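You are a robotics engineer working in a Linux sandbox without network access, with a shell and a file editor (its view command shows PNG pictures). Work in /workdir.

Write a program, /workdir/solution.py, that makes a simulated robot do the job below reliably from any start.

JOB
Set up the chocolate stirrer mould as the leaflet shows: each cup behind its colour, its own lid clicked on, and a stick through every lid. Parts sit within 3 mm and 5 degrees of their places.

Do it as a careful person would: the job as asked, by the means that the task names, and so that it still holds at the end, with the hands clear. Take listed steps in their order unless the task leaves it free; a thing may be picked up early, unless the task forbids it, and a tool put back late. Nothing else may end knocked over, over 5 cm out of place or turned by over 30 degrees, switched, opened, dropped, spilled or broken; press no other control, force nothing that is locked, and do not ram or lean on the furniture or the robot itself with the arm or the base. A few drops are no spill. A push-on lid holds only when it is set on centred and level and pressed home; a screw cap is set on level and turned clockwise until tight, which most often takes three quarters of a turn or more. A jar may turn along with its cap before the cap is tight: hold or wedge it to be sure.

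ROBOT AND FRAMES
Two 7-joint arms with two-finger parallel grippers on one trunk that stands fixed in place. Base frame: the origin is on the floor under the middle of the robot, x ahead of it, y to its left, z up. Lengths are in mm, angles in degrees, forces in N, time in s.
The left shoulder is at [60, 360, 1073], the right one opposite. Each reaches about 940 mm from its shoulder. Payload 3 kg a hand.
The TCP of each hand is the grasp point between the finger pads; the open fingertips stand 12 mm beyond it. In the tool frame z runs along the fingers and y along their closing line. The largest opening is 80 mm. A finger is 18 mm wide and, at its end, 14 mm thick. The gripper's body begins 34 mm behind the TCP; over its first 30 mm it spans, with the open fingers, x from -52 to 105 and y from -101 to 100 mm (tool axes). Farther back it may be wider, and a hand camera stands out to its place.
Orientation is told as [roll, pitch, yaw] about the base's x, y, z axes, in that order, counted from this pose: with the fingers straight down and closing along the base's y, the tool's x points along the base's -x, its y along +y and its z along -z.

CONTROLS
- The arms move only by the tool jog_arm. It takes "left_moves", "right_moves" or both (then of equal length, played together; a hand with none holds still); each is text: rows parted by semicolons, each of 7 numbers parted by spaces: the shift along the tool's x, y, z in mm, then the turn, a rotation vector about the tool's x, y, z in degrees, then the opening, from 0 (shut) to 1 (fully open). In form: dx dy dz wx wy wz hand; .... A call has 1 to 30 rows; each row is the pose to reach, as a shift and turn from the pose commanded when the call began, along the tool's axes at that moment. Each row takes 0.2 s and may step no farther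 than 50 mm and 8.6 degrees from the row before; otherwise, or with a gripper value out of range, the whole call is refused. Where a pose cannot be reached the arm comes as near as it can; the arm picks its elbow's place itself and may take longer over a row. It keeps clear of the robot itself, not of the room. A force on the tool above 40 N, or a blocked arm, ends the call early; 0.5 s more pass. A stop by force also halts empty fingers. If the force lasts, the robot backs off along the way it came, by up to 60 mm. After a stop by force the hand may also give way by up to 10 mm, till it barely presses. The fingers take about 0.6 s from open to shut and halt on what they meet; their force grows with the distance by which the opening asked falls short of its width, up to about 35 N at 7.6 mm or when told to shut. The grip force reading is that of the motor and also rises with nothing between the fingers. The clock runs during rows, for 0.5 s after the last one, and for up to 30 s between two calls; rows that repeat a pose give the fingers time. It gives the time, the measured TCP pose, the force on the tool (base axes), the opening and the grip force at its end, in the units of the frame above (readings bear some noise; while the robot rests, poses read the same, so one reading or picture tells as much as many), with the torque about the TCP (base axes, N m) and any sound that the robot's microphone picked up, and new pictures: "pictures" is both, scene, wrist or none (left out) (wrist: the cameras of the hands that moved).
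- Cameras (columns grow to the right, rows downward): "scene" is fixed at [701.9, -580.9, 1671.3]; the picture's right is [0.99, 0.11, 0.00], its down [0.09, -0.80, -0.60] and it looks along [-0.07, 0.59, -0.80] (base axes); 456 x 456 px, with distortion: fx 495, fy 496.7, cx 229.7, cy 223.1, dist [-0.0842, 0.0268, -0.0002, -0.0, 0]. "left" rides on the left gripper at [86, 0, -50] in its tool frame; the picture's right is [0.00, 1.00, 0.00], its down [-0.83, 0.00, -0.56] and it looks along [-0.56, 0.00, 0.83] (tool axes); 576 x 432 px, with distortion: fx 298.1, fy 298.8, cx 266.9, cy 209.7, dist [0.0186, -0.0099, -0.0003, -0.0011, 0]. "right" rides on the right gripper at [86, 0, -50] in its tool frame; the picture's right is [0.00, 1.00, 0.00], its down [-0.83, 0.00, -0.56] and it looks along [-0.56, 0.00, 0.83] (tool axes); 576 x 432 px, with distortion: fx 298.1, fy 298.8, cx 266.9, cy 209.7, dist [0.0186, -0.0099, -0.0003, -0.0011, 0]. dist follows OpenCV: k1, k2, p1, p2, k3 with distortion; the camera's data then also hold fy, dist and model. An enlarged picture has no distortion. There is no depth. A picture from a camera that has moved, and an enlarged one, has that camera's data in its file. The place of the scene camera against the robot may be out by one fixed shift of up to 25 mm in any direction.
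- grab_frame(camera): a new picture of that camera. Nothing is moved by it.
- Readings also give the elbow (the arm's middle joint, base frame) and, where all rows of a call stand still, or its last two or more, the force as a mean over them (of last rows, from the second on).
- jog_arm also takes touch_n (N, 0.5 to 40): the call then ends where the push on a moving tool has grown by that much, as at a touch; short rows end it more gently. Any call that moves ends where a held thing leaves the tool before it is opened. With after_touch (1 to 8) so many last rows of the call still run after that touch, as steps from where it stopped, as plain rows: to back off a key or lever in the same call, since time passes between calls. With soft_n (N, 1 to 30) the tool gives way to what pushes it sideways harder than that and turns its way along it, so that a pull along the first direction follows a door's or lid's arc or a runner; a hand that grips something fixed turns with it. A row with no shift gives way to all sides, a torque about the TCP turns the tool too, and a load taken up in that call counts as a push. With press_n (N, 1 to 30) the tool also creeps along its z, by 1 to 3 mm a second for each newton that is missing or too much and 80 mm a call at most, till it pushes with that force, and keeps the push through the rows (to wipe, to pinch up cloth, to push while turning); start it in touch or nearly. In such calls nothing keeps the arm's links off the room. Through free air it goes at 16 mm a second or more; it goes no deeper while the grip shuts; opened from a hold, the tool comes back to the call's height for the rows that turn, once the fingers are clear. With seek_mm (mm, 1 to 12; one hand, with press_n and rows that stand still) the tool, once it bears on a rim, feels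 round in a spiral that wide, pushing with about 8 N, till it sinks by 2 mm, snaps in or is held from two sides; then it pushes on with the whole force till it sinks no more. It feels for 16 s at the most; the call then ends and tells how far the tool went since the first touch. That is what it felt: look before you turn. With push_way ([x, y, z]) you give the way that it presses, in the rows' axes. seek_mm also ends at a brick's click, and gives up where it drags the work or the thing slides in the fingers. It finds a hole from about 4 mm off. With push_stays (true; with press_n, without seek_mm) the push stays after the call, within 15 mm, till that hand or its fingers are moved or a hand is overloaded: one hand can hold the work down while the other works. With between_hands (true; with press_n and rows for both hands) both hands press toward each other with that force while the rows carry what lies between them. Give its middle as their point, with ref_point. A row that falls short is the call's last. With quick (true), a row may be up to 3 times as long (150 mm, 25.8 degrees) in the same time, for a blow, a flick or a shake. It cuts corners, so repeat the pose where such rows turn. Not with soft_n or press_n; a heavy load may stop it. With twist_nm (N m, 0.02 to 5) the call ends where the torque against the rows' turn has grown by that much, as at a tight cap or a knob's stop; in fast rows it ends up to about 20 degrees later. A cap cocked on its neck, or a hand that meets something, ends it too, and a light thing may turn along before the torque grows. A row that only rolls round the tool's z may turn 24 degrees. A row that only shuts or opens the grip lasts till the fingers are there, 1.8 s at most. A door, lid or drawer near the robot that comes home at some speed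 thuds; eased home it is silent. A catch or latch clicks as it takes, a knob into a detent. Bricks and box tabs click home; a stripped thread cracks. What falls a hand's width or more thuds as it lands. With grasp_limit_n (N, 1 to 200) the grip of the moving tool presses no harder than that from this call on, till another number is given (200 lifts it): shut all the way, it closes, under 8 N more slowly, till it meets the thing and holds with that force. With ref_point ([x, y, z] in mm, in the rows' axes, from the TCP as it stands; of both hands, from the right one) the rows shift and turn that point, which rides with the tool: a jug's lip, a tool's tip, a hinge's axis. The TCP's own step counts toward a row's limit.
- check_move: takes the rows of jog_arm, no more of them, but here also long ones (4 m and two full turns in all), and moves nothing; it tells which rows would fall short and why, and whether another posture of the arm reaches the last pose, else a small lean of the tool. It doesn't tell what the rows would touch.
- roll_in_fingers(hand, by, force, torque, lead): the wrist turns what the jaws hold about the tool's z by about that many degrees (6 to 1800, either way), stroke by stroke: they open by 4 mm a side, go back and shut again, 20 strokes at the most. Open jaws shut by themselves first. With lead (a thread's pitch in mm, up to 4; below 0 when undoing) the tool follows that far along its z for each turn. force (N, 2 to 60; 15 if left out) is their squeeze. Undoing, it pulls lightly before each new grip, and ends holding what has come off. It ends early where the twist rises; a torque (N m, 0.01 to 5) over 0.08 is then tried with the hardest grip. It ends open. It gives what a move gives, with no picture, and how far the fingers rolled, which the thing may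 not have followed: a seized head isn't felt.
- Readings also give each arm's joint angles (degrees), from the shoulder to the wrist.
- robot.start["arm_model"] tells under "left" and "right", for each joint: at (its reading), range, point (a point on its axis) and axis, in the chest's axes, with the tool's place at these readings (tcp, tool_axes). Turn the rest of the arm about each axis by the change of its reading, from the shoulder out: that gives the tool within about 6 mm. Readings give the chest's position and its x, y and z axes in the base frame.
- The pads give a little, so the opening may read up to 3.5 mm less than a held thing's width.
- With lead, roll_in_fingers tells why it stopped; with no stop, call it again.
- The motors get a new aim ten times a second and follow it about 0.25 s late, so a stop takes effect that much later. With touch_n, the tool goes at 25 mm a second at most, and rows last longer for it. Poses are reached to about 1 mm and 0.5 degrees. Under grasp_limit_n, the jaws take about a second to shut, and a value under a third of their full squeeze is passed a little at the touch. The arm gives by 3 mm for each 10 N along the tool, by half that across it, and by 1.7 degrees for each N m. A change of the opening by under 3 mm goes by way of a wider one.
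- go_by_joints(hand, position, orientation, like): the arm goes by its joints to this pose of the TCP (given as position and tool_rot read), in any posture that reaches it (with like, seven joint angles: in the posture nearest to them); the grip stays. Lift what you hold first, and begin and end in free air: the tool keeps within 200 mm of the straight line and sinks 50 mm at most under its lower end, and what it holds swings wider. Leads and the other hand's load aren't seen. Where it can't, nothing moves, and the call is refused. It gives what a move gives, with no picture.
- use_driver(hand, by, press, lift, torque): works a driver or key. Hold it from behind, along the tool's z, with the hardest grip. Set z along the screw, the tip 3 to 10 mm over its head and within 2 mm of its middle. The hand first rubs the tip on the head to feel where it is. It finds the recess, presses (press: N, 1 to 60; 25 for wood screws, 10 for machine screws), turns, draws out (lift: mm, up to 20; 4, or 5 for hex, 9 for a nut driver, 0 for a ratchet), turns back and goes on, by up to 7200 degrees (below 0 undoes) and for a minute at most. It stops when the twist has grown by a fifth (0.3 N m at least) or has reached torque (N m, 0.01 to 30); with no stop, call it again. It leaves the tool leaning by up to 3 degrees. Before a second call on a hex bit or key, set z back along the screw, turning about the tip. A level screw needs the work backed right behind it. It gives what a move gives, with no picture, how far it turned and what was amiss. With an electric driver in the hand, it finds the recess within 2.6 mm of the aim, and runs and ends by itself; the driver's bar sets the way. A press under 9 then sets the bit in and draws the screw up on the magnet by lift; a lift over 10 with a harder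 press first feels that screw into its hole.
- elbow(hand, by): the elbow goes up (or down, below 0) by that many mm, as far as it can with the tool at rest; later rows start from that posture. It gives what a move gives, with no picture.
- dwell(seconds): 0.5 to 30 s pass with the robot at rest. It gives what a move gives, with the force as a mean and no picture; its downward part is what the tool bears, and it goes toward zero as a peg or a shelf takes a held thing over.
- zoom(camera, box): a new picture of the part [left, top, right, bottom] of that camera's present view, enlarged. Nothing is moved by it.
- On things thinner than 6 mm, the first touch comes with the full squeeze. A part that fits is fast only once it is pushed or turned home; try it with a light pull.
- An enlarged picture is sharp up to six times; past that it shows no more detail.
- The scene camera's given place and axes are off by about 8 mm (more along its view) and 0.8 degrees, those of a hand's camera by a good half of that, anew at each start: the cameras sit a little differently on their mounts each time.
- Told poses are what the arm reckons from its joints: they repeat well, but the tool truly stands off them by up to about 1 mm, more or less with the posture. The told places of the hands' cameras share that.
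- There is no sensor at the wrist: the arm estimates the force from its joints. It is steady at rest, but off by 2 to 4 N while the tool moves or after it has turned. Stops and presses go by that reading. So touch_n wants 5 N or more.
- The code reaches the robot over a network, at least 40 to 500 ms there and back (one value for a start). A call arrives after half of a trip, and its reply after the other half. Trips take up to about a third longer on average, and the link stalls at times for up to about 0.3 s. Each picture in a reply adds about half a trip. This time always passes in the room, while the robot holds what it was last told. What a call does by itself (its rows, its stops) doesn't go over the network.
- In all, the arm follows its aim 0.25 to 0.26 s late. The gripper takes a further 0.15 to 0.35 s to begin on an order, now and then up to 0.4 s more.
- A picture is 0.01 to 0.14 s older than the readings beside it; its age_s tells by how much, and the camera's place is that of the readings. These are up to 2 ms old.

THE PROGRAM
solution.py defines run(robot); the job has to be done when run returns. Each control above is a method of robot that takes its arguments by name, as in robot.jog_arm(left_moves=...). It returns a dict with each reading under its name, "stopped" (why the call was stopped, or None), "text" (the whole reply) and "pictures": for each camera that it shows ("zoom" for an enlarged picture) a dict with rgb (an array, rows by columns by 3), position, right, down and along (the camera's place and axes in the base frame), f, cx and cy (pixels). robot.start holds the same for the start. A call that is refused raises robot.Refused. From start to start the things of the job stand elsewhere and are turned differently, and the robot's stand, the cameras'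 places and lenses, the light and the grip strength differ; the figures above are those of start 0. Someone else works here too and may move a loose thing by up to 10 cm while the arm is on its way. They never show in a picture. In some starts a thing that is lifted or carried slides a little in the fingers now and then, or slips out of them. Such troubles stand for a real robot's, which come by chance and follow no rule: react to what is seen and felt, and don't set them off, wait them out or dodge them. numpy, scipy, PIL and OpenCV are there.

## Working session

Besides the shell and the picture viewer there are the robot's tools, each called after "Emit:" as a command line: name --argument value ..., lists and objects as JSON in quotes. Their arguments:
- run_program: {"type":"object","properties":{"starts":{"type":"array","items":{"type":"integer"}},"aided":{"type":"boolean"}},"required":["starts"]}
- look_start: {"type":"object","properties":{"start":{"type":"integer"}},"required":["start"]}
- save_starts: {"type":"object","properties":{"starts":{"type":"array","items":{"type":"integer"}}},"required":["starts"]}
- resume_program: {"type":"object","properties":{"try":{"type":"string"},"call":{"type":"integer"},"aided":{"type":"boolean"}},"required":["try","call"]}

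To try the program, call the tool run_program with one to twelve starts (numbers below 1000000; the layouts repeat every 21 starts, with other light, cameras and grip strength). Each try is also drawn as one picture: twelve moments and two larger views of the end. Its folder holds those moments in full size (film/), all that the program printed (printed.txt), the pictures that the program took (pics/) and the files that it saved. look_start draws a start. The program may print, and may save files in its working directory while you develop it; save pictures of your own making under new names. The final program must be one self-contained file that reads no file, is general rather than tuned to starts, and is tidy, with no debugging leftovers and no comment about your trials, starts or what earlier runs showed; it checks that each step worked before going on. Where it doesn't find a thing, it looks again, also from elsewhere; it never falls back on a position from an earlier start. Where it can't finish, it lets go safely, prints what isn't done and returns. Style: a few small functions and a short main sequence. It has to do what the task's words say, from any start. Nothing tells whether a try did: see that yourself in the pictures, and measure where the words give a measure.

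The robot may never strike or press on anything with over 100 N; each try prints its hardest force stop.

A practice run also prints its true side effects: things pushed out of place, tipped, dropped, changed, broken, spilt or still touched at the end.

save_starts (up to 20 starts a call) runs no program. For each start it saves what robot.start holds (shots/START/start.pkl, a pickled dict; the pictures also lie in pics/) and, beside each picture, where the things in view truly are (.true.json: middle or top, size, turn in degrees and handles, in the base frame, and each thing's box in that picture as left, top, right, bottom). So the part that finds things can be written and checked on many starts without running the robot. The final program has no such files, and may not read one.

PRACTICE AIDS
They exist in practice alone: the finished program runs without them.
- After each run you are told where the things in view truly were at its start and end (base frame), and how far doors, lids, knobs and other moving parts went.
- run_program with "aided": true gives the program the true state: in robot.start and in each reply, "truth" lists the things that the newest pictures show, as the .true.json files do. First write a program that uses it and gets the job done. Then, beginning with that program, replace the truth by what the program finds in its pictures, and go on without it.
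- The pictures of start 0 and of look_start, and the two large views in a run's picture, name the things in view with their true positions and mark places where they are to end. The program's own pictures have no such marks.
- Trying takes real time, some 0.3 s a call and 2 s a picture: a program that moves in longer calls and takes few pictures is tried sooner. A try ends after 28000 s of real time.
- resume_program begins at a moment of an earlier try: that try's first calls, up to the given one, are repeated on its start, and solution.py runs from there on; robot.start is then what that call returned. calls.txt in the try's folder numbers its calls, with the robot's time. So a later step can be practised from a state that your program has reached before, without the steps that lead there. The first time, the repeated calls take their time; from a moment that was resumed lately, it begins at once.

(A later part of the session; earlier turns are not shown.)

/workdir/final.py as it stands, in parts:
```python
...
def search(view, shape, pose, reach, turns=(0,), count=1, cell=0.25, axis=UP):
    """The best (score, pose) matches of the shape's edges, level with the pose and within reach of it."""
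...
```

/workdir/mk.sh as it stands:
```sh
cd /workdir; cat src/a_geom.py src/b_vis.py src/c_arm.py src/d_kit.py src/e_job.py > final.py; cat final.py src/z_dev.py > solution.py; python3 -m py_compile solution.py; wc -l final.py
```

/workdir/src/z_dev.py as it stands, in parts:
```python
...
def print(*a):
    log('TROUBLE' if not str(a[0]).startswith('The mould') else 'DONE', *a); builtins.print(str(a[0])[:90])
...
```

View /workdir/runs/055_start20/film.png

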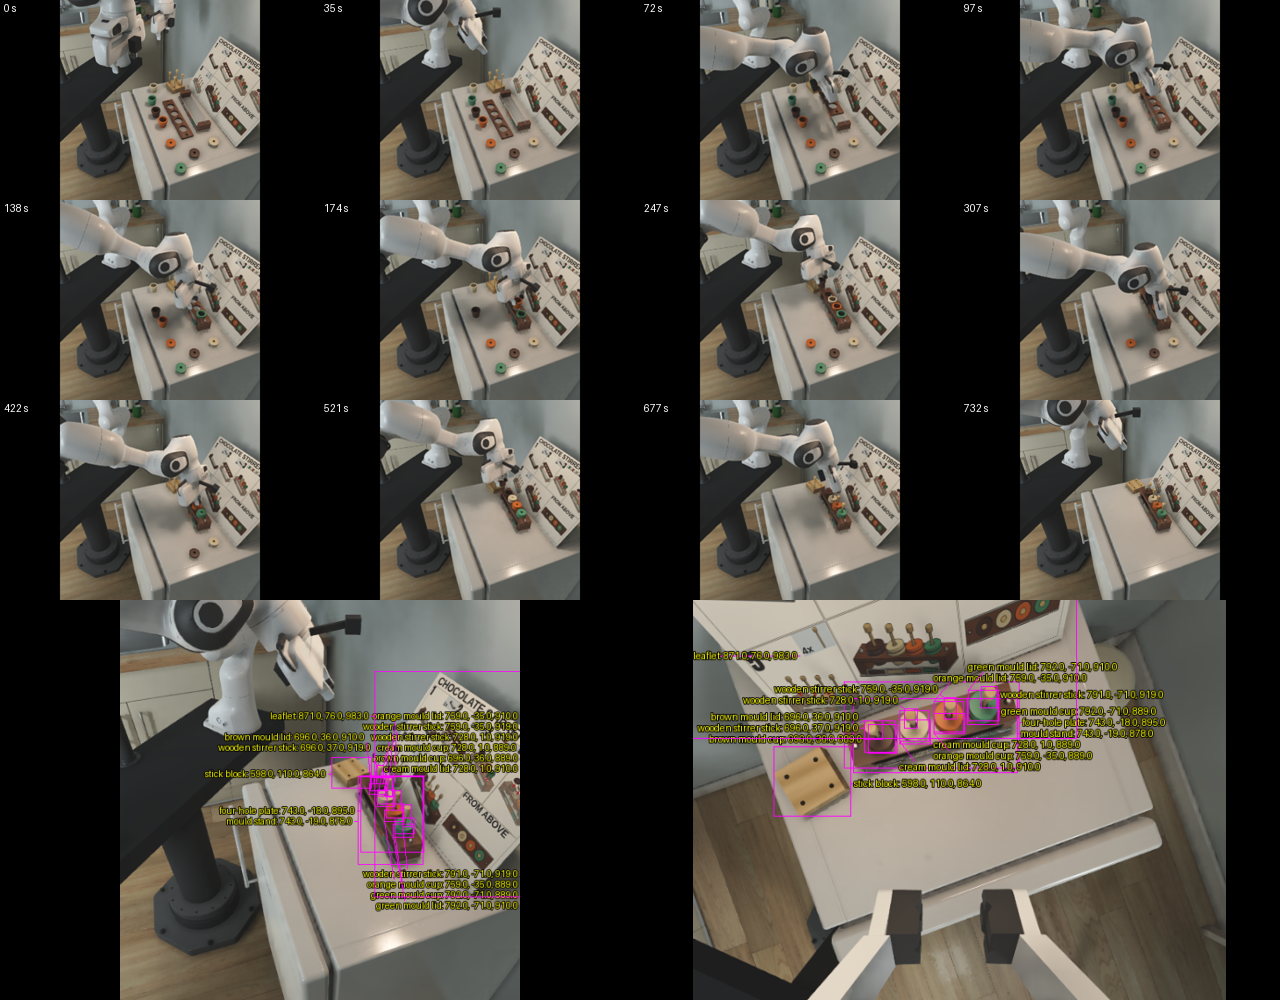

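```bash
cd /workdir && python3 - <<'E'
import glob,re
from PIL import Image, ImageDraw
S=[20,31,32,33,34,35,36,37,40,42]
im=Image.new('RGB',(4*420,3*315))
for k,s in enumerate(S):
    P=sorted(glob.glob(f'runs/055_start{s}/pics/*.png'),key=lambda p:int(re.search(r'pics/(\d+)',p)[1]))
    print(s,len(P),P[-9:][0].split('/')[-1],P[-1].split('/')[-1])
    i=Image.open(P[-9]).convert('RGB').resize((420,315),Image.LANCZOS); ImageDraw.Draw(i).text((4,4),str(s),fill=(0,0,255)); im.paste(i,(k%4*420,k//4*315))
im.save('pics/end10.png')
E
tail -3 runs/055_start20/calls.txt | cut -c1-200; grep -c -i snap runs/055_start*/calls.txt
```

```text
20 154 603_zoom.png 611_zoom.png
31 168 605_zoom.png 613_zoom.png
32 138 568_zoom.png 576_zoom.png
33 164 623_zoom.png 631_zoom.png
34 129 537_zoom.png 545_zoom.png
35 138 558_zoom.png 566_zoom.png
36 143 570_zoom.png 578_zoom.png
37 151 617_zoom.png 625_zoom.png
40 129 555_zoom.png 563_zoom.png
42 142 580_zoom.png 588_zoom.png
560 729.0 s zoom
561 729.5 s zoom
562 732.0 s jog_arm
runs/055_start20/calls.txt:0
runs/055_start31/calls.txt:0
runs/055_start32/calls.txt:0
runs/055_start33/calls.txt:0
runs/055_start34/calls.txt:0
runs/055_start35/calls.txt:0
runs/055_start36/calls.txt:0
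runs/055_start37/calls.txt:0
runs/055_start40/calls.txt:0
runs/055_start42/calls.txt:0
```

View /workdir/pics/end10.png

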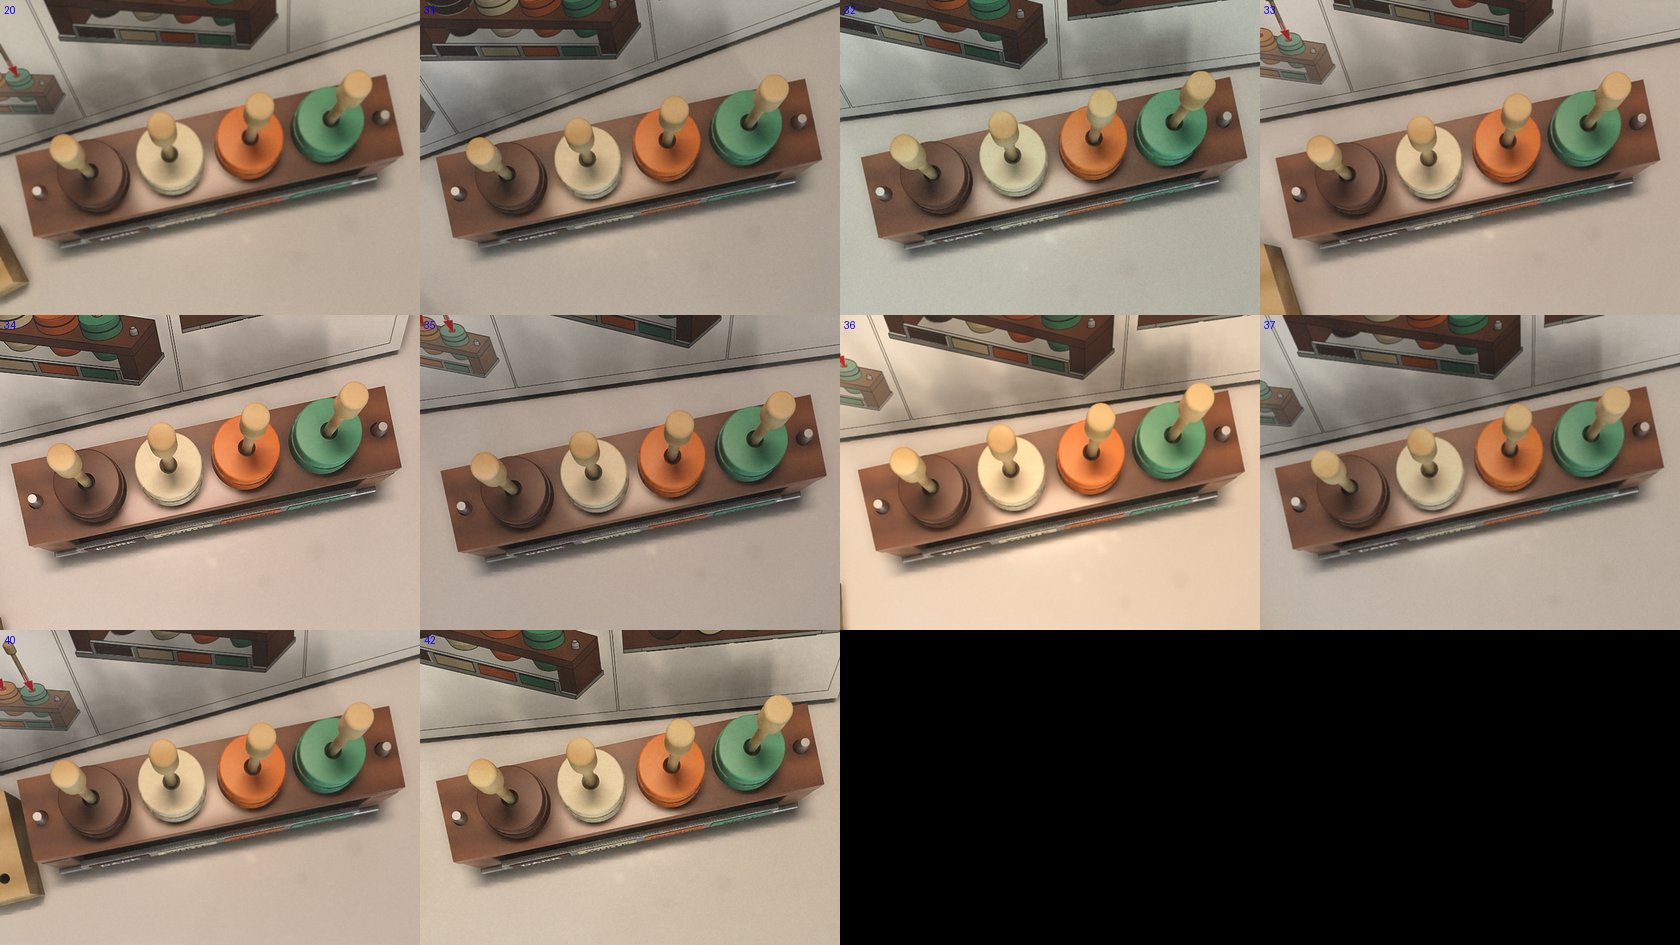

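Emit:
run_program --starts '[43,44,45,46,47,48,49,50,51,59,60]'

```text
start 43: the program ran to its end; ended at 3210 s after 1816 calls; force stops 0; side effects: sm cup1 on the floor; picture: runs/056_start43/film.png
truly, at the start (base frame, mm): mould stand middle [725.0, -6.0, 878.0], turned -45.0 degrees; four-hole plate middle [653.0, -55.0, 855.0], turned -45.0 degrees; brown mould cup middle [557.0, -94.0, 869.0], turned 75.0 degrees; wooden stirrer stick middle [581.0, 156.0, 901.0], turned -40.0 degrees; cream mould cup middle [488.0, 84.0, 869.0], turned -32.0 degrees; wooden stirrer stick middle [618.0, 125.0, 901.0], turned -40.0 degrees; orange mould cup middle [616.0, -148.0, 869.0], turned -165.0 degrees; wooden stirrer stick middle [552.0, 122.0, 901.0], turned -40.0 degrees; green mould cup middle [471.0, 8.0, 869.0], turned -41.0 degrees; wooden stirrer stick middle [589.0, 92.0, 901.0], turned -40.0 degrees; brown mould lid middle [790.0, -178.0, 857.0], turned -22.0 degrees; cream mould lid middle [867.0, -156.0, 857.0], turned -51.0 degrees; orange mould lid middle [681.0, -184.0, 857.0], turned -11.0 degrees; green mould lid middle [760.0, -250.0, 857.0], turned 97.0 degrees; stick block middle [585.0, 124.0, 864.0], turned -40.0 degrees; leaflet middle [812.0, 140.0, 983.0], turned -44.0 degrees
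truly, at the end (base frame, mm): mould stand middle [725.0, -6.0, 878.0], turned -45.0 degrees; four-hole plate middle [724.0, -6.0, 895.0], turned -45.0 degrees; brown mould cup middle [557.0, -94.0, 869.0], turned 75.0 degrees; wooden stirrer stick middle [581.0, 156.0, 901.0], turned -40.0 degrees; cream mould cup middle [174.0, 308.0, 19.0], turned -118.0 degrees; wooden stirrer stick middle [618.0, 125.0, 901.0], turned -40.0 degrees; orange mould cup middle [741.0, -23.0, 889.0], turned 158.0 degrees; wooden stirrer stick middle [552.0, 122.0, 901.0], turned -40.0 degrees; green mould cup middle [775.0, -57.0, 889.0], turned -83.0 degrees; wooden stirrer stick middle [589.0, 92.0, 901.0], turned -40.0 degrees; brown mould lid middle [790.0, -178.0, 857.0], turned -22.0 degrees; cream mould lid middle [867.0, -156.0, 857.0], turned -51.0 degrees; orange mould lid middle [681.0, -184.0, 857.0], turned -11.0 degrees; green mould lid middle [760.0, -250.0, 857.0], turned 97.0 degrees; leaflet middle [812.0, 140.0, 983.0], turned -44.0 degrees; stick block middle [585.0, 124.0, 864.0], turned -40.0 degrees
Setback: stopped in row 7 (right hand): the held thing left the tool; the commanded pose is now the measured one
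Setback: could not find the cream cup
Setback: could not find the cream cup
Setback: could not find the cream cup
Setback: could not find the cream cup
Setback: could not find the cream cup
Giving up: a step failed again and again
Not in place: cream cup, brown cup, green lid, orange lid, cream lid, brown lid, stick for the green lid, stick for the orange lid, stick for the cream lid, stick for the brown lid

start 44: the program ran to its end; ended at 752 s after 542 calls; force stops 0; side effects: none; picture: runs/056_start44/film.png
truly, at the start (base frame, mm): mould stand middle [680.0, -19.0, 878.0], turned -39.0 degrees; four-hole plate middle [617.0, -90.0, 855.0], turned -45.0 degrees; brown mould cup middle [533.0, -106.0, 869.0], turned -37.0 degrees; wooden stirrer stick middle [493.0, 130.0, 901.0], turned -44.0 degrees; cream mould cup middle [441.0, 41.0, 869.0], turned -53.0 degrees; wooden stirrer stick middle [528.0, 96.0, 901.0], turned -44.0 degrees; orange mould cup middle [593.0, -165.0, 869.0], turned 152.0 degrees; wooden stirrer stick middle [463.0, 98.0, 901.0], turned -44.0 degrees; green mould cup middle [437.0, -50.0, 869.0], turned -45.0 degrees; wooden stirrer stick middle [498.0, 65.0, 901.0], turned -44.0 degrees; brown mould lid middle [747.0, -227.0, 857.0], turned -50.0 degrees; cream mould lid middle [830.0, -200.0, 857.0], turned -36.0 degrees; orange mould lid middle [632.0, -233.0, 857.0], turned -47.0 degrees; green mould lid middle [685.0, -292.0, 857.0], turned -137.0 degrees; leaflet middle [805.0, 85.0, 983.0], turned -44.0 degrees; stick block middle [495.0, 97.0, 864.0], turned -44.0 degrees
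truly, at the end (base frame, mm): mould stand middle [680.0, -19.0, 878.0], turned -39.0 degrees; four-hole plate middle [680.0, -19.0, 895.0], turned -39.0 degrees; brown mould cup middle [624.0, 26.0, 889.0], turned -72.0 degrees; wooden stirrer stick middle [737.0, -65.0, 919.0], turned -70.0 degrees; cream mould cup middle [662.0, -3.0, 889.0], turned -113.0 degrees; wooden stirrer stick middle [661.0, -3.0, 919.0], turned -57.0 degrees; orange mould cup middle [700.0, -34.0, 889.0], turned 122.0 degrees; wooden stirrer stick middle [699.0, -34.0, 919.0], turned -67.0 degrees; green mould cup middle [736.0, -65.0, 889.0], turned -78.0 degrees; wooden stirrer stick middle [624.0, 26.0, 919.0], turned -53.0 degrees; brown mould lid middle [624.0, 26.0, 910.0], turned -73.0 degrees; cream mould lid middle [662.0, -3.0, 910.0], turned -59.0 degrees; orange mould lid middle [700.0, -34.0, 910.0], turned -68.0 degrees; green mould lid middle [736.0, -65.0, 910.0], turned -130.0 degrees; leaflet middle [805.0, 85.0, 983.0], turned -44.0 degrees; stick block middle [495.0, 97.0, 864.0], turned -44.0 degrees
The mould is set up.

start 45: the program ran to its end; ended at 710 s after 532 calls; force stops 0; side effects: none; picture: runs/056_start45/film.png
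truly, at the start (base frame, mm): mould stand middle [757.0, 43.0, 878.0], turned -49.0 degrees; four-hole plate middle [688.0, -19.0, 855.0], turned -45.0 degrees; brown mould cup middle [579.0, -57.0, 869.0], turned -46.0 degrees; wooden stirrer stick middle [608.0, 205.0, 901.0], turned -34.0 degrees; cream mould cup middle [467.0, 63.0, 869.0], turned -42.0 degrees; wooden stirrer stick middle [648.0, 178.0, 901.0], turned -34.0 degrees; orange mould cup middle [665.0, -96.0, 869.0], turned -111.0 degrees; wooden stirrer stick middle [584.0, 168.0, 901.0], turned -34.0 degrees; green mould cup middle [550.0, 122.0, 869.0], turned -33.0 degrees; wooden stirrer stick middle [624.0, 142.0, 901.0], turned -34.0 degrees; brown mould lid middle [899.0, -142.0, 857.0], turned -42.0 degrees; cream mould lid middle [812.0, -131.0, 857.0], turned -83.0 degrees; orange mould lid middle [733.0, -156.0, 857.0], turned -39.0 degrees; green mould lid middle [777.0, -225.0, 857.0], turned -30.0 degrees; stick block middle [616.0, 173.0, 864.0], turned -34.0 degrees; leaflet middle [882.0, 145.0, 983.0], turned -46.0 degrees
truly, at the end (base frame, mm): mould stand middle [757.0, 43.0, 878.0], turned -49.0 degrees; four-hole plate middle [757.0, 44.0, 895.0], turned -49.0 degrees; brown mould cup middle [711.0, 99.0, 889.0], turned -94.0 degrees; wooden stirrer stick middle [805.0, -10.0, 919.0], turned -54.0 degrees; cream mould cup middle [742.0, 63.0, 889.0], turned -105.0 degrees; wooden stirrer stick middle [742.0, 63.0, 919.0], turned -43.0 degrees; orange mould cup middle [774.0, 27.0, 889.0], turned -154.0 degrees; wooden stirrer stick middle [774.0, 27.0, 919.0], turned -49.0 degrees; green mould cup middle [805.0, -10.0, 889.0], turned -82.0 degrees; wooden stirrer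 stick middle [711.0, 99.0, 919.0], turned -40.0 degrees; brown mould lid middle [711.0, 99.0, 910.0], turned -82.0 degrees; cream mould lid middle [742.0, 63.0, 910.0], turned -126.0 degrees; orange mould lid middle [774.0, 27.0, 910.0], turned -76.0 degrees; green mould lid middle [805.0, -10.0, 910.0], turned -41.0 degrees; stick block middle [616.0, 173.0, 864.0], turned -34.0 degrees; leaflet middle [882.0, 145.0, 983.0], turned -46.0 degrees
The mould is set up.

start 46: the program ran to its end; ended at 993 s after 606 calls; force stops 0; side effects: none; picture: runs/056_start46/film.png
truly, at the start (base frame, mm): mould stand middle [707.0, 12.0, 878.0], turned -48.0 degrees; four-hole plate middle [653.0, -55.0, 855.0], turned -45.0 degrees; brown mould cup middle [560.0, -83.0, 869.0], turned -62.0 degrees; wooden stirrer stick middle [561.0, 159.0, 901.0], turned -51.0 degrees; cream mould cup middle [490.0, 71.0, 869.0], turned -19.0 degrees; wooden stirrer stick middle [591.0, 121.0, 901.0], turned -51.0 degrees; orange mould cup middle [599.0, -143.0, 869.0], turned -53.0 degrees; wooden stirrer stick middle [527.0, 131.0, 901.0], turned -51.0 degrees; green mould cup middle [511.0, -6.0, 869.0], turned -38.0 degrees; wooden stirrer stick middle [557.0, 94.0, 901.0], turned -51.0 degrees; brown mould lid middle [793.0, -214.0, 857.0], turned -47.0 degrees; cream mould lid middle [835.0, -131.0, 857.0], turned -33.0 degrees; orange mould lid middle [670.0, -155.0, 857.0], turned -43.0 degrees; green mould lid middle [698.0, -219.0, 857.0], turned -16.0 degrees; stick block middle [559.0, 126.0, 864.0], turned -51.0 degrees; leaflet middle [833.0, 115.0, 983.0], turned -46.0 degrees
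truly, at the end (base frame, mm): mould stand middle [707.0, 12.0, 878.0], turned -48.0 degrees; four-hole plate middle [707.0, 12.0, 895.0], turned -48.0 degrees; brown mould cup middle [659.0, 66.0, 889.0], turned -163.0 degrees; wooden stirrer stick middle [756.0, -42.0, 919.0], turned -75.0 degrees; cream mould cup middle [691.0, 31.0, 889.0], turned -83.0 degrees; wooden stirrer stick middle [691.0, 31.0, 919.0], turned -59.0 degrees; orange mould cup middle [724.0, -5.0, 889.0], turned -93.0 degrees; wooden stirrer stick middle [724.0, -4.0, 919.0], turned -73.0 degrees; green mould cup middle [756.0, -41.0, 889.0], turned -78.0 degrees; wooden stirrer stick middle [659.0, 66.0, 919.0], turned -56.0 degrees; brown mould lid middle [659.0, 66.0, 910.0], turned -78.0 degrees; cream mould lid middle [691.0, 31.0, 910.0], turned -45.0 degrees; orange mould lid middle [724.0, -5.0, 910.0], turned -80.0 degrees; green mould lid middle [756.0, -41.0, 910.0], turned -25.0 degrees; leaflet middle [833.0, 115.0, 983.0], turned -46.0 degrees; stick block middle [559.0, 127.0, 864.0], turned -51.0 degrees
Setback: the cream cup is not where it was expected
Setback: stopped in row 13 (right hand): the held thing left the tool; the commanded pose is now the measured one
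The mould is set up.

start 47: the program ran to its end; ended at 835 s after 593 calls; force stops 0; side effects: none; picture: runs/056_start47/film.png
truly, at the start (base frame, mm): mould stand middle [766.0, -21.0, 878.0], turned -43.0 degrees; four-hole plate middle [689.0, -78.0, 855.0], turned 141.0 degrees; brown mould cup middle [606.0, -107.0, 869.0], turned -49.0 degrees; wooden stirrer stick middle [607.0, 140.0, 901.0], turned -44.0 degrees; cream mould cup middle [567.0, 43.0, 869.0], turned 140.0 degrees; wooden stirrer stick middle [642.0, 107.0, 901.0], turned -44.0 degrees; orange mould cup middle [650.0, -180.0, 869.0], turned -44.0 degrees; wooden stirrer stick middle [577.0, 109.0, 901.0], turned -44.0 degrees; green mould cup middle [502.0, 20.0, 869.0], turned -55.0 degrees; wooden stirrer stick middle [611.0, 75.0, 901.0], turned -44.0 degrees; brown mould lid middle [842.0, -225.0, 857.0], turned -43.0 degrees; cream mould lid middle [901.0, -132.0, 857.0], turned -44.0 degrees; orange mould lid middle [719.0, -230.0, 857.0], turned 129.0 degrees; green mould lid middle [775.0, -301.0, 857.0], turned -84.0 degrees; stick block middle [609.0, 108.0, 864.0], turned -44.0 degrees; leaflet middle [871.0, 93.0, 983.0], turned -45.0 degrees
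truly, at the end (base frame, mm): mould stand middle [766.0, -21.0, 878.0], turned -43.0 degrees; four-hole plate middle [766.0, -21.0, 895.0], turned 137.0 degrees; brown mould cup middle [714.0, 29.0, 889.0], turned -86.0 degrees; wooden stirrer stick middle [819.0, -70.0, 919.0], turned -67.0 degrees; cream mould cup middle [749.0, -4.0, 889.0], turned 88.0 degrees; wooden stirrer stick middle [749.0, -4.0, 919.0], turned -58.0 degrees; orange mould cup middle [784.0, -38.0, 889.0], turned -75.0 degrees; wooden stirrer stick middle [784.0, -37.0, 919.0], turned -65.0 degrees; green mould cup middle [819.0, -70.0, 889.0], turned -86.0 degrees; wooden stirrer stick middle [715.0, 29.0, 919.0], turned -45.0 degrees; brown mould lid middle [714.0, 29.0, 910.0], turned -65.0 degrees; cream mould lid middle [749.0, -4.0, 910.0], turned -77.0 degrees; orange mould lid middle [784.0, -38.0, 910.0], turned 103.0 degrees; green mould lid middle [819.0, -70.0, 910.0], turned -82.0 degrees; stick block middle [609.0, 108.0, 864.0], turned -44.0 degrees; leaflet middle [871.0, 93.0, 983.0], turned -45.0 degrees
Setback: the green cup is not where it was expected
Setback: the stick for the brown lid has slipped in the fingers
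Setback: stopped in row 1 (right hand): the held thing left the tool; the commanded pose is now the measured one
The mould is set up.

start 48: the program ran to its end; ended at 607 s after 470 calls; force stops 0; side effects: none; picture: runs/056_start48/film.png
truly, at the start (base frame, mm): mould stand middle [681.0, -16.0, 878.0], turned -40.0 degrees; four-hole plate middle [639.0, -99.0, 855.0], turned -44.0 degrees; brown mould cup middle [523.0, -139.0, 869.0], turned -42.0 degrees; wooden stirrer stick middle [512.0, 110.0, 901.0], turned -70.0 degrees; cream mould cup middle [412.0, 41.0, 869.0], turned -45.0 degrees; wooden stirrer stick middle [528.0, 65.0, 901.0], turned -70.0 degrees; orange mould cup middle [576.0, -177.0, 869.0], turned -39.0 degrees; wooden stirrer stick middle [470.0, 95.0, 901.0], turned -70.0 degrees; green mould cup middle [482.0, -91.0, 869.0], turned -53.0 degrees; wooden stirrer stick middle [487.0, 50.0, 901.0], turned -70.0 degrees; brown mould lid middle [763.0, -232.0, 857.0], turned -55.0 degrees; cream mould lid middle [832.0, -142.0, 857.0], turned -13.0 degrees; orange mould lid middle [653.0, -234.0, 857.0], turned 44.0 degrees; green mould lid middle [695.0, -282.0, 857.0], turned -46.0 degrees; stick block middle [499.0, 80.0, 864.0], turned -70.0 degrees; leaflet middle [792.0, 94.0, 983.0], turned -45.0 degrees
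truly, at the end (base frame, mm): mould stand middle [681.0, -16.0, 878.0], turned -40.0 degrees; four-hole plate middle [681.0, -15.0, 895.0], turned -40.0 degrees; brown mould cup middle [626.0, 32.0, 889.0], turned -77.0 degrees; wooden stirrer stick middle [512.0, 110.0, 901.0], turned -70.0 degrees; cream mould cup middle [662.0, 1.0, 889.0], turned -104.0 degrees; wooden stirrer stick middle [528.0, 65.0, 901.0], turned -70.0 degrees; orange mould cup middle [699.0, -31.0, 889.0], turned -67.0 degrees; wooden stirrer stick middle [470.0, 95.0, 901.0], turned -70.0 degrees; green mould cup middle [736.0, -62.0, 889.0], turned -48.0 degrees; wooden stirrer stick middle [488.0, 52.0, 901.0], turned -71.0 degrees; brown mould lid middle [626.0, 32.0, 910.0], turned -79.0 degrees; cream mould lid middle [662.0, 1.0, 910.0], turned -31.0 degrees; orange mould lid middle [699.0, -31.0, 910.0], turned 22.0 degrees; green mould lid middle [736.0, -62.0, 910.0], turned -42.0 degrees; leaflet middle [792.0, 94.0, 983.0], turned -45.0 degrees; stick block middle [499.0, 80.0, 864.0], turned -70.0 degrees
Setback: there is no room to take hold of the stick for the green lid
Setback: there is no room to take hold of the stick for the green lid
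Setback: there is no room to take hold of the stick for the green lid
Setback: there is no room to take hold of the stick for the green lid
Setback: there is no room to take hold of the stick for the green lid
Setback: there is no room to take hold of the stick for the green lid
Giving up: a step failed again and again
Not in place: stick for the green lid, stick for the orange lid, stick for the cream lid, stick for the brown lid

start 49: the program ran to its end; ended at 737 s after 544 calls; force stops 0; side effects: none; picture: runs/056_start49/film.png
truly, at the start (base frame, mm): mould stand middle [753.0, -5.0, 878.0], turned -47.0 degrees; four-hole plate middle [666.0, -46.0, 855.0], turned -43.0 degrees; brown mould cup middle [583.0, -77.0, 869.0], turned -44.0 degrees; wooden stirrer stick middle [601.0, 171.0, 901.0], turned -61.0 degrees; cream mould cup middle [467.0, 34.0, 869.0], turned -107.0 degrees; wooden stirrer stick middle [624.0, 129.0, 901.0], turned -61.0 degrees; orange mould cup middle [640.0, -126.0, 869.0], turned -48.0 degrees; wooden stirrer stick middle [562.0, 149.0, 901.0], turned -61.0 degrees; green mould cup middle [523.0, -18.0, 869.0], turned -29.0 degrees; wooden stirrer stick middle [586.0, 107.0, 901.0], turned -61.0 degrees; brown mould lid middle [793.0, -180.0, 857.0], turned -51.0 degrees; cream mould lid middle [899.0, -123.0, 857.0], turned -38.0 degrees; orange mould lid middle [686.0, -174.0, 857.0], turned -49.0 degrees; green mould lid middle [745.0, -272.0, 857.0], turned 168.0 degrees; stick block middle [593.0, 139.0, 864.0], turned -61.0 degrees; leaflet middle [816.0, 148.0, 983.0], turned -46.0 degrees
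truly, at the end (base frame, mm): mould stand middle [753.0, -5.0, 878.0], turned -47.0 degrees; four-hole plate middle [752.0, -5.0, 895.0], turned -47.0 degrees; brown mould cup middle [702.0, 48.0, 889.0], turned -89.0 degrees; wooden stirrer stick middle [801.0, -57.0, 919.0], turned -79.0 degrees; cream mould cup middle [736.0, 13.0, 889.0], turned -169.0 degrees; wooden stirrer stick middle [628.0, 58.0, 855.0], turned -171.0 degrees; orange mould cup middle [769.0, -22.0, 889.0], turned -71.0 degrees; wooden stirrer stick middle [770.0, -22.0, 919.0], turned -78.0 degrees; green mould cup middle [801.0, -56.0, 889.0], turned -67.0 degrees; wooden stirrer stick middle [586.0, 107.0, 901.0], turned -61.0 degrees; brown mould lid middle [702.0, 48.0, 910.0], turned -85.0 degrees; cream mould lid middle [736.0, 13.0, 910.0], turned -65.0 degrees; orange mould lid middle [769.0, -22.0, 910.0], turned -81.0 degrees; green mould lid middle [801.0, -56.0, 910.0], turned 166.0 degrees; leaflet middle [816.0, 148.0, 983.0], turned -46.0 degrees; stick block middle [593.0, 139.0, 864.0], turned -61.0 degrees
Setback: the orange cup is not where it was expected
Setback: stopped in row 10 (right hand): the held thing left the tool; the commanded pose is now the measured one
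Setback: there is no room to take hold of the stick for the cream lid
Setback: there is no room to take hold of the stick for the cream lid
Setback: there is no room to take hold of the stick for the cream lid
Setback: there is no room to take hold of the stick for the cream lid
Setback: there is no room to take hold of the stick for the cream lid
Giving up: a step failed again and again
Not in place: stick for the cream lid, stick for the brown lid

start 50: the program ran to its end; ended at 870 s after 573 calls; force stops 0; side effects: none; picture: runs/056_start50/film.png
truly, at the start (base frame, mm): mould stand middle [763.0, 17.0, 878.0], turned -48.0 degrees; four-hole plate middle [688.0, -19.0, 855.0], turned -45.0 degrees; brown mould cup middle [609.0, -41.0, 869.0], turned 140.0 degrees; wooden stirrer stick middle [586.0, 196.0, 901.0], turned -42.0 degrees; cream mould cup middle [521.0, 112.0, 869.0], turned -42.0 degrees; wooden stirrer stick middle [622.0, 164.0, 901.0], turned -42.0 degrees; orange mould cup middle [662.0, -117.0, 869.0], turned -55.0 degrees; wooden stirrer stick middle [557.0, 163.0, 901.0], turned -42.0 degrees; green mould cup middle [556.0, 4.0, 869.0], turned -172.0 degrees; wooden stirrer stick middle [593.0, 131.0, 901.0], turned -42.0 degrees; brown mould lid middle [847.0, -178.0, 857.0], turned -37.0 degrees; cream mould lid middle [912.0, -121.0, 857.0], turned -48.0 degrees; orange mould lid middle [722.0, -169.0, 857.0], turned 102.0 degrees; green mould lid middle [777.0, -228.0, 857.0], turned -109.0 degrees; stick block middle [589.0, 163.0, 864.0], turned -42.0 degrees; leaflet middle [841.0, 158.0, 983.0], turned -43.0 degrees
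truly, at the end (base frame, mm): mould stand middle [763.0, 17.0, 878.0], turned -48.0 degrees; four-hole plate middle [762.0, 18.0, 895.0], turned -48.0 degrees; brown mould cup middle [715.0, 72.0, 889.0], turned 126.0 degrees; wooden stirrer stick middle [810.0, -36.0, 919.0], turned -63.0 degrees; cream mould cup middle [747.0, 36.0, 889.0], turned -105.0 degrees; wooden stirrer stick middle [747.0, 36.0, 919.0], turned -54.0 degrees; orange mould cup middle [778.0, 1.0, 889.0], turned -94.0 degrees; wooden stirrer stick middle [778.0, 1.0, 919.0], turned -59.0 degrees; green mould cup middle [810.0, -36.0, 889.0], turned 149.0 degrees; wooden stirrer stick middle [714.0, 71.0, 919.0], turned -50.0 degrees; brown mould lid middle [715.0, 72.0, 910.0], turned -82.0 degrees; cream mould lid middle [747.0, 36.0, 910.0], turned -57.0 degrees; orange mould lid middle [778.0, 1.0, 910.0], turned 68.0 degrees; green mould lid middle [810.0, -36.0, 910.0], turned -112.0 degrees; leaflet middle [841.0, 158.0, 983.0], turned -43.0 degrees; stick block middle [589.0, 163.0, 864.0], turned -42.0 degrees
Setback: stopped in row 10 (right hand): the held thing left the tool; the commanded pose is now the measured one
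The mould is set up.

start 51: the program ran to its end; ended at 922 s after 520 calls; force stops 0; side effects: none; picture: runs/056_start51/film.png
truly, at the start (base frame, mm): mould stand middle [733.0, -68.0, 878.0], turned -55.0 degrees; four-hole plate middle [653.0, -125.0, 855.0], turned -45.0 degrees; brown mould cup middle [563.0, -169.0, 869.0], turned -35.0 degrees; wooden stirrer stick middle [522.0, 36.0, 901.0], turned -37.0 degrees; cream mould cup middle [435.0, -36.0, 869.0], turned -64.0 degrees; wooden stirrer stick middle [561.0, 7.0, 901.0], turned -37.0 degrees; orange mould cup middle [607.0, -215.0, 869.0], turned -43.0 degrees; wooden stirrer stick middle [496.0, 1.0, 901.0], turned -37.0 degrees; green mould cup middle [492.0, -83.0, 869.0], turned -59.0 degrees; wooden stirrer stick middle [534.0, -28.0, 901.0], turned -37.0 degrees; brown mould lid middle [814.0, -258.0, 857.0], turned 145.0 degrees; cream mould lid middle [890.0, -220.0, 857.0], turned -37.0 degrees; orange mould lid middle [652.0, -257.0, 857.0], turned -46.0 degrees; green mould lid middle [723.0, -284.0, 857.0], turned -154.0 degrees; stick block middle [528.0, 4.0, 864.0], turned -37.0 degrees; leaflet middle [836.0, 58.0, 983.0], turned -45.0 degrees
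truly, at the end (base frame, mm): mould stand middle [733.0, -68.0, 878.0], turned -55.0 degrees; four-hole plate middle [734.0, -68.0, 895.0], turned -55.0 degrees; brown mould cup middle [693.0, -9.0, 889.0], turned -77.0 degrees; wooden stirrer stick middle [777.0, -126.0, 919.0], turned -61.0 degrees; cream mould cup middle [721.0, -48.0, 889.0], turned -130.0 degrees; wooden stirrer stick middle [721.0, -47.0, 919.0], turned -46.0 degrees; orange mould cup middle [748.0, -87.0, 889.0], turned -82.0 degrees; wooden stirrer stick middle [749.0, -87.0, 919.0], turned -58.0 degrees; green mould cup middle [777.0, -125.0, 889.0], turned -100.0 degrees; wooden stirrer stick middle [693.0, -9.0, 919.0], turned -43.0 degrees; brown mould lid middle [693.0, -9.0, 910.0], turned 96.0 degrees; cream mould lid middle [721.0, -48.0, 910.0], turned -70.0 degrees; orange mould lid middle [748.0, -87.0, 910.0], turned -80.0 degrees; green mould lid middle [777.0, -125.0, 910.0], turned -167.0 degrees; stick block middle [528.0, 4.0, 864.0], turned -37.0 degrees; leaflet middle [836.0, 58.0, 983.0], turned -45.0 degrees
The mould is set up.

start 59: the program ran to its end; ended at 741 s after 472 calls; force stops 0; side effects: none; picture: runs/056_start59/film.png
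truly, at the start (base frame, mm): mould stand middle [773.0, 48.0, 878.0], turned -43.0 degrees; four-hole plate middle [675.0, 4.0, 855.0], turned -47.0 degrees; brown mould cup middle [600.0, -23.0, 869.0], turned -49.0 degrees; wooden stirrer stick middle [600.0, 222.0, 901.0], turned -49.0 degrees; cream mould cup middle [510.0, 83.0, 869.0], turned -71.0 degrees; wooden stirrer stick middle [632.0, 186.0, 901.0], turned -49.0 degrees; orange mould cup middle [647.0, -95.0, 869.0], turned -49.0 degrees; wooden stirrer stick middle [567.0, 193.0, 901.0], turned -49.0 degrees; green mould cup middle [546.0, 26.0, 869.0], turned -41.0 degrees; wooden stirrer stick middle [599.0, 157.0, 901.0], turned -49.0 degrees; brown mould lid middle [804.0, -160.0, 857.0], turned 130.0 degrees; cream mould lid middle [878.0, -104.0, 857.0], turned -162.0 degrees; orange mould lid middle [691.0, -167.0, 857.0], turned -126.0 degrees; green mould lid middle [758.0, -212.0, 857.0], turned -50.0 degrees; stick block middle [600.0, 189.0, 864.0], turned -49.0 degrees
truly, at the end (base frame, mm): mould stand middle [773.0, 48.0, 878.0], turned -43.0 degrees; four-hole plate middle [773.0, 48.0, 895.0], turned -43.0 degrees; brown mould cup middle [719.0, 97.0, 889.0], turned -94.0 degrees; wooden stirrer stick middle [600.0, 222.0, 901.0], turned -49.0 degrees; cream mould cup middle [755.0, 65.0, 889.0], turned -123.0 degrees; wooden stirrer stick middle [632.0, 186.0, 901.0], turned -49.0 degrees; orange mould cup middle [789.0, 32.0, 889.0], turned -86.0 degrees; wooden stirrer stick middle [567.0, 193.0, 901.0], turned -49.0 degrees; green mould cup middle [825.0, 0.0, 889.0], turned -70.0 degrees; wooden stirrer stick middle [599.0, 157.0, 901.0], turned -49.0 degrees; brown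 mould lid middle [719.0, 97.0, 910.0], turned 103.0 degrees; cream mould lid middle [755.0, 65.0, 910.0], turned 148.0 degrees; orange mould lid middle [789.0, 32.0, 910.0], turned -157.0 degrees; green mould lid middle [825.0, 0.0, 910.0], turned -56.0 degrees; stick block middle [600.0, 189.0, 864.0], turned -49.0 degrees; leaflet middle [871.0, 164.0, 983.0], turned -45.0 degrees
Setback: the cream cup is not where it was expected
Setback: there is no room to take hold of the stick for the green lid
Setback: there is no room to take hold of the stick for the green lid
Setback: there is no room to take hold of the stick for the green lid
Setback: there is no room to take hold of the stick for the green lid
Setback: there is no room to take hold of the stick for the green lid
Setback: there is no room to take hold of the stick for the green lid
Giving up: a step failed again and again
Not in place: stick for the green lid, stick for the orange lid, stick for the cream lid, stick for the brown lid

start 60: the program ran to its end; ended at 867 s after 595 calls; force stops 0; side effects: none; picture: runs/056_start60/film.png
truly, at the start (base frame, mm): mould stand middle [793.0, 77.0, 878.0], turned -50.0 degrees; four-hole plate middle [723.0, 16.0, 855.0], turned -45.0 degrees; brown mould cup middle [642.0, -13.0, 869.0], turned -57.0 degrees; wooden stirrer stick middle [596.0, 199.0, 901.0], turned -17.0 degrees; cream mould cup middle [530.0, 128.0, 869.0], turned -35.0 degrees; wooden stirrer stick middle [642.0, 185.0, 901.0], turned -17.0 degrees; orange mould cup middle [705.0, -71.0, 869.0], turned 89.0 degrees; wooden stirrer stick middle [583.0, 157.0, 901.0], turned -17.0 degrees; green mould cup middle [573.0, 69.0, 869.0], turned -41.0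 degrees; wooden stirrer stick middle [629.0, 143.0, 901.0], turned -17.0 degrees; brown mould lid middle [821.0, -107.0, 857.0], turned -56.0 degrees; cream mould lid middle [916.0, -74.0, 857.0], turned -16.0 degrees; orange mould lid middle [744.0, -136.0, 857.0], turned 109.0 degrees; green mould lid middle [834.0, -189.0, 857.0], turned -43.0 degrees; stick block middle [612.0, 171.0, 864.0], turned -17.0 degrees; leaflet middle [908.0, 180.0, 983.0], turned -45.0 degrees
truly, at the end (base frame, mm): mould stand middle [793.0, 77.0, 878.0], turned -50.0 degrees; four-hole plate middle [792.0, 77.0, 895.0], turned -50.0 degrees; brown mould cup middle [746.0, 131.0, 889.0], turned -101.0 degrees; wooden stirrer stick middle [838.0, 22.0, 919.0], turned -38.0 degrees; cream mould cup middle [777.0, 95.0, 889.0], turned -93.0 degrees; wooden stirrer stick middle [777.0, 95.0, 919.0], turned -27.0 degrees; orange mould cup middle [809.0, 59.0, 889.0], turned 52.0 degrees; wooden stirrer stick middle [809.0, 59.0, 919.0], turned -31.0 degrees; green mould cup middle [838.0, 22.0, 889.0], turned -45.0 degrees; wooden stirrer stick middle [746.0, 131.0, 919.0], turned -20.0 degrees; brown mould lid middle [746.0, 131.0, 910.0], turned -75.0 degrees; cream mould lid middle [777.0, 95.0, 910.0], turned -81.0 degrees; orange mould lid middle [809.0, 59.0, 910.0], turned 77.0 degrees; green mould lid middle [838.0, 22.0, 910.0], turned -54.0 degrees; stick block middle [612.0, 171.0, 864.0], turned -16.0 degrees
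Setback: the green cup is not where it was expected
The mould is set up.
```

```bash
cd /workdir; python3 - <<'E'
import glob,re
from PIL import Image, ImageDraw
im=Image.new('RGB',(4*400,3*300))
for r,s in enumerate([48,59,49]):
    P=sorted(glob.glob(f'runs/056_start{s}/pics/*.png'),key=lambda p:int(re.search(r'pics/(\d+)',p)[1]))
    for k,p in enumerate(P[-4:] if s!=49 else [P[-5],P[-3],P[-2],P[-1]]):
        i=Image.open(p).convert('RGB').resize((400,300),Image.LANCZOS); ImageDraw.Draw(i).text((4,4),f'{s} {p[-12:]}',fill=(0,0,255)); im.paste(i,(k*400,r*300))
im.save('pics/fail3.png')
E
```

```text
(no output)
```

View /workdir/pics/fail3.png

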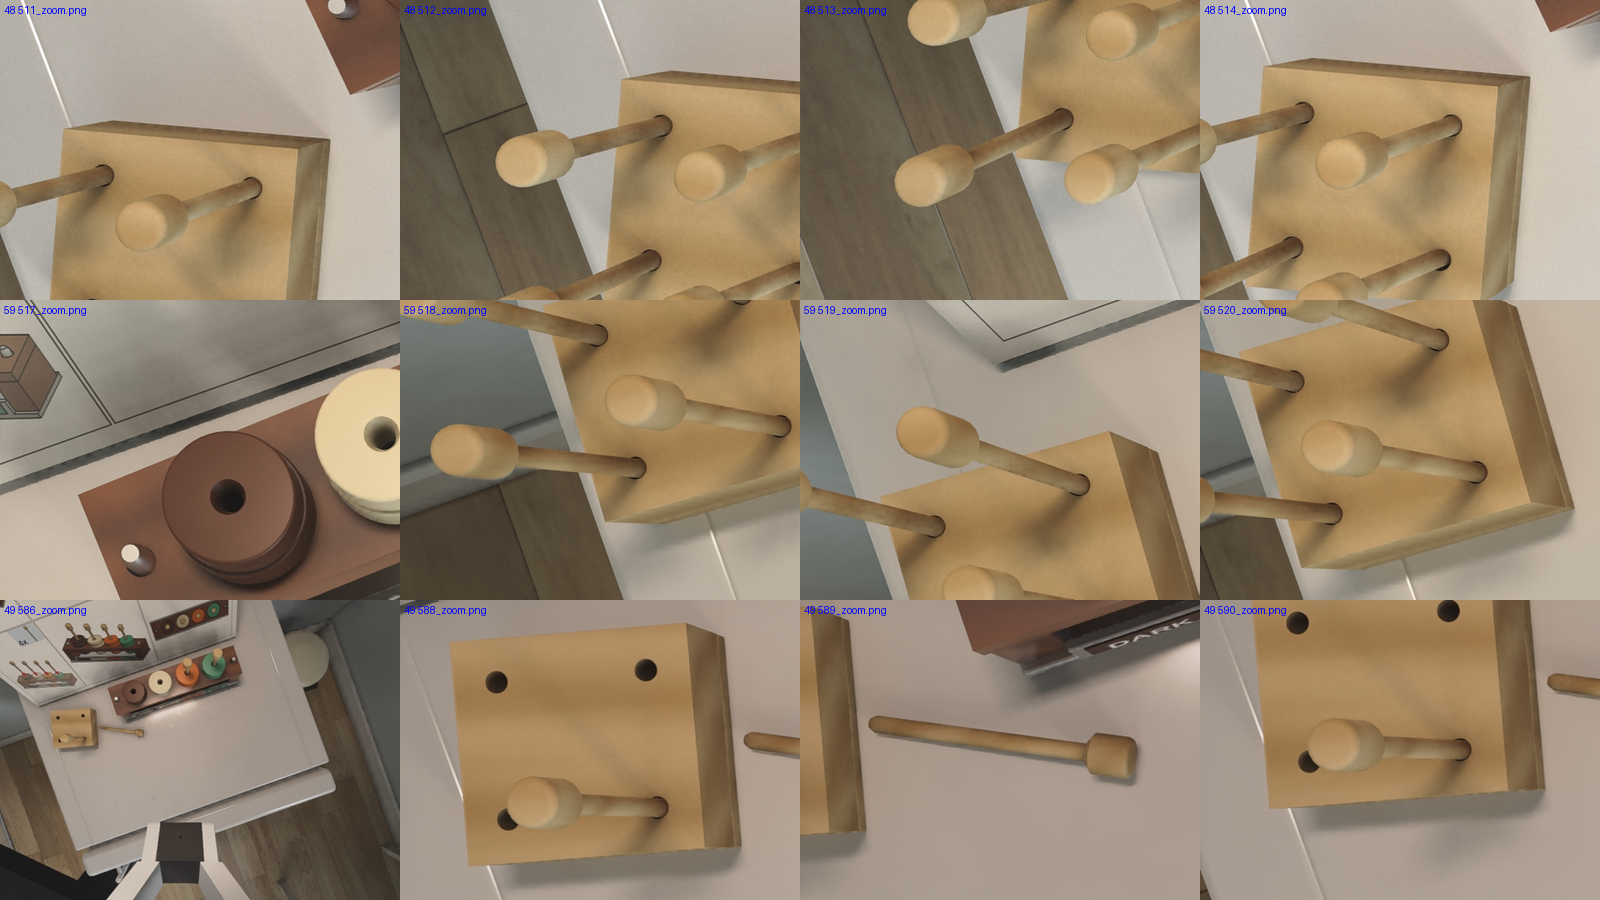

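```bash
cd /workdir && sh mk.sh; cat >> solution.py <<'E'
def assemble(kit): return []
E
cat ok.py | head -40; cat src/x_res.py; grep -n 'rake' -r old/src*/e_job.py | head
```

```text
1290 final.py
# offline kit from a saved state
import pickle,glob,sys,time
exec(open('final.py').read())
np.set_printoptions(precision=1,suppress=True,linewidth=200)
def load(run,call):
    S=pickle.load(open(f'runs/{run}/states.pkl','rb')); D=[s for s in S if s['call']>=call][0]
    class R: start=pickle.load(open('shots/2/start.pkl','rb'))
    R.start['arm_model']=D['arm_model']
    kit=Kit(Arm(R,'right')); kit.whites=D['whites']; kit.footholds=D['footholds']
    N={t.name:t for t in [kit.table,kit.leaflet,kit.stand,kit.block]+kit.parts}
    for name,seated,loose,seat in D['state']: t=N[name]; t.seated,t.loose,t.seat=seated,loose,seat
    return kit,N
def view(run,i):
    e=pickle.load(open(f'runs/{run}/views.pkl','rb'))[i]
    return View({**e['pic'],'rgb':cv2.imdecode(e['pic']['rgb'],1)},e['correction'],[(fingers(e['opening']),e['tool'])])

# ---- resume from a data-gathering run (development only)
import base64
def _run(robot):
    D = pickle.loads(base64.b64decode(STATE))
    robot.start = {**robot.start, 'arm_model': D['arm_model'], 'pictures': {'right': robot.grab_frame(camera='right')['pictures']['right']}, **{k: v for k, v in robot.dwell(seconds=0.5).items() if k != 'pictures'}}
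    kit = Kit(Arm(robot, "right")); arm = kit.arm
    arm.correction, arm.calibrated, kit.whites = D['correction'], True, D['whites']
    N = {t.name: t for t in [kit.table, kit.leaflet, kit.stand, kit.block] + kit.parts}
    for name, seated, loose, seat in D['state']: t = N[name]; t.seated, t.loose, t.seat = seated, loose, seat
    P = [N[s[0]] for s in D['state'][4:]]; kit.cups, kit.lids, kit.sticks = P[1:5], P[5:9], P[9:]
    kit.footholds = D['footholds']
    for group in (kit.lids, kit.sticks): group[:] = [p for p in group if p.name not in D['skip']]
    try: kit.survey()
    except Trouble as t:
        log('TROUBLE', t)
        for group in (kit.cups, kit.lids, kit.sticks): group[:] = [p for p in group if p.pose is not None]
    for part in kit.parts:
        if part.seated or (part is not kit.plate and not part.base.seated): continue
        try: persevere(kit, install, part)
        except Trouble as t:
            log('TROUBLE', 'GAVE UP', part.name); withdraw(kit)
            for group in (kit.cups, kit.lids, kit.sticks): group[:] = [p for p in group if p.pose is not None]
    withdraw(kit)
ATTEMPTS = 3
```

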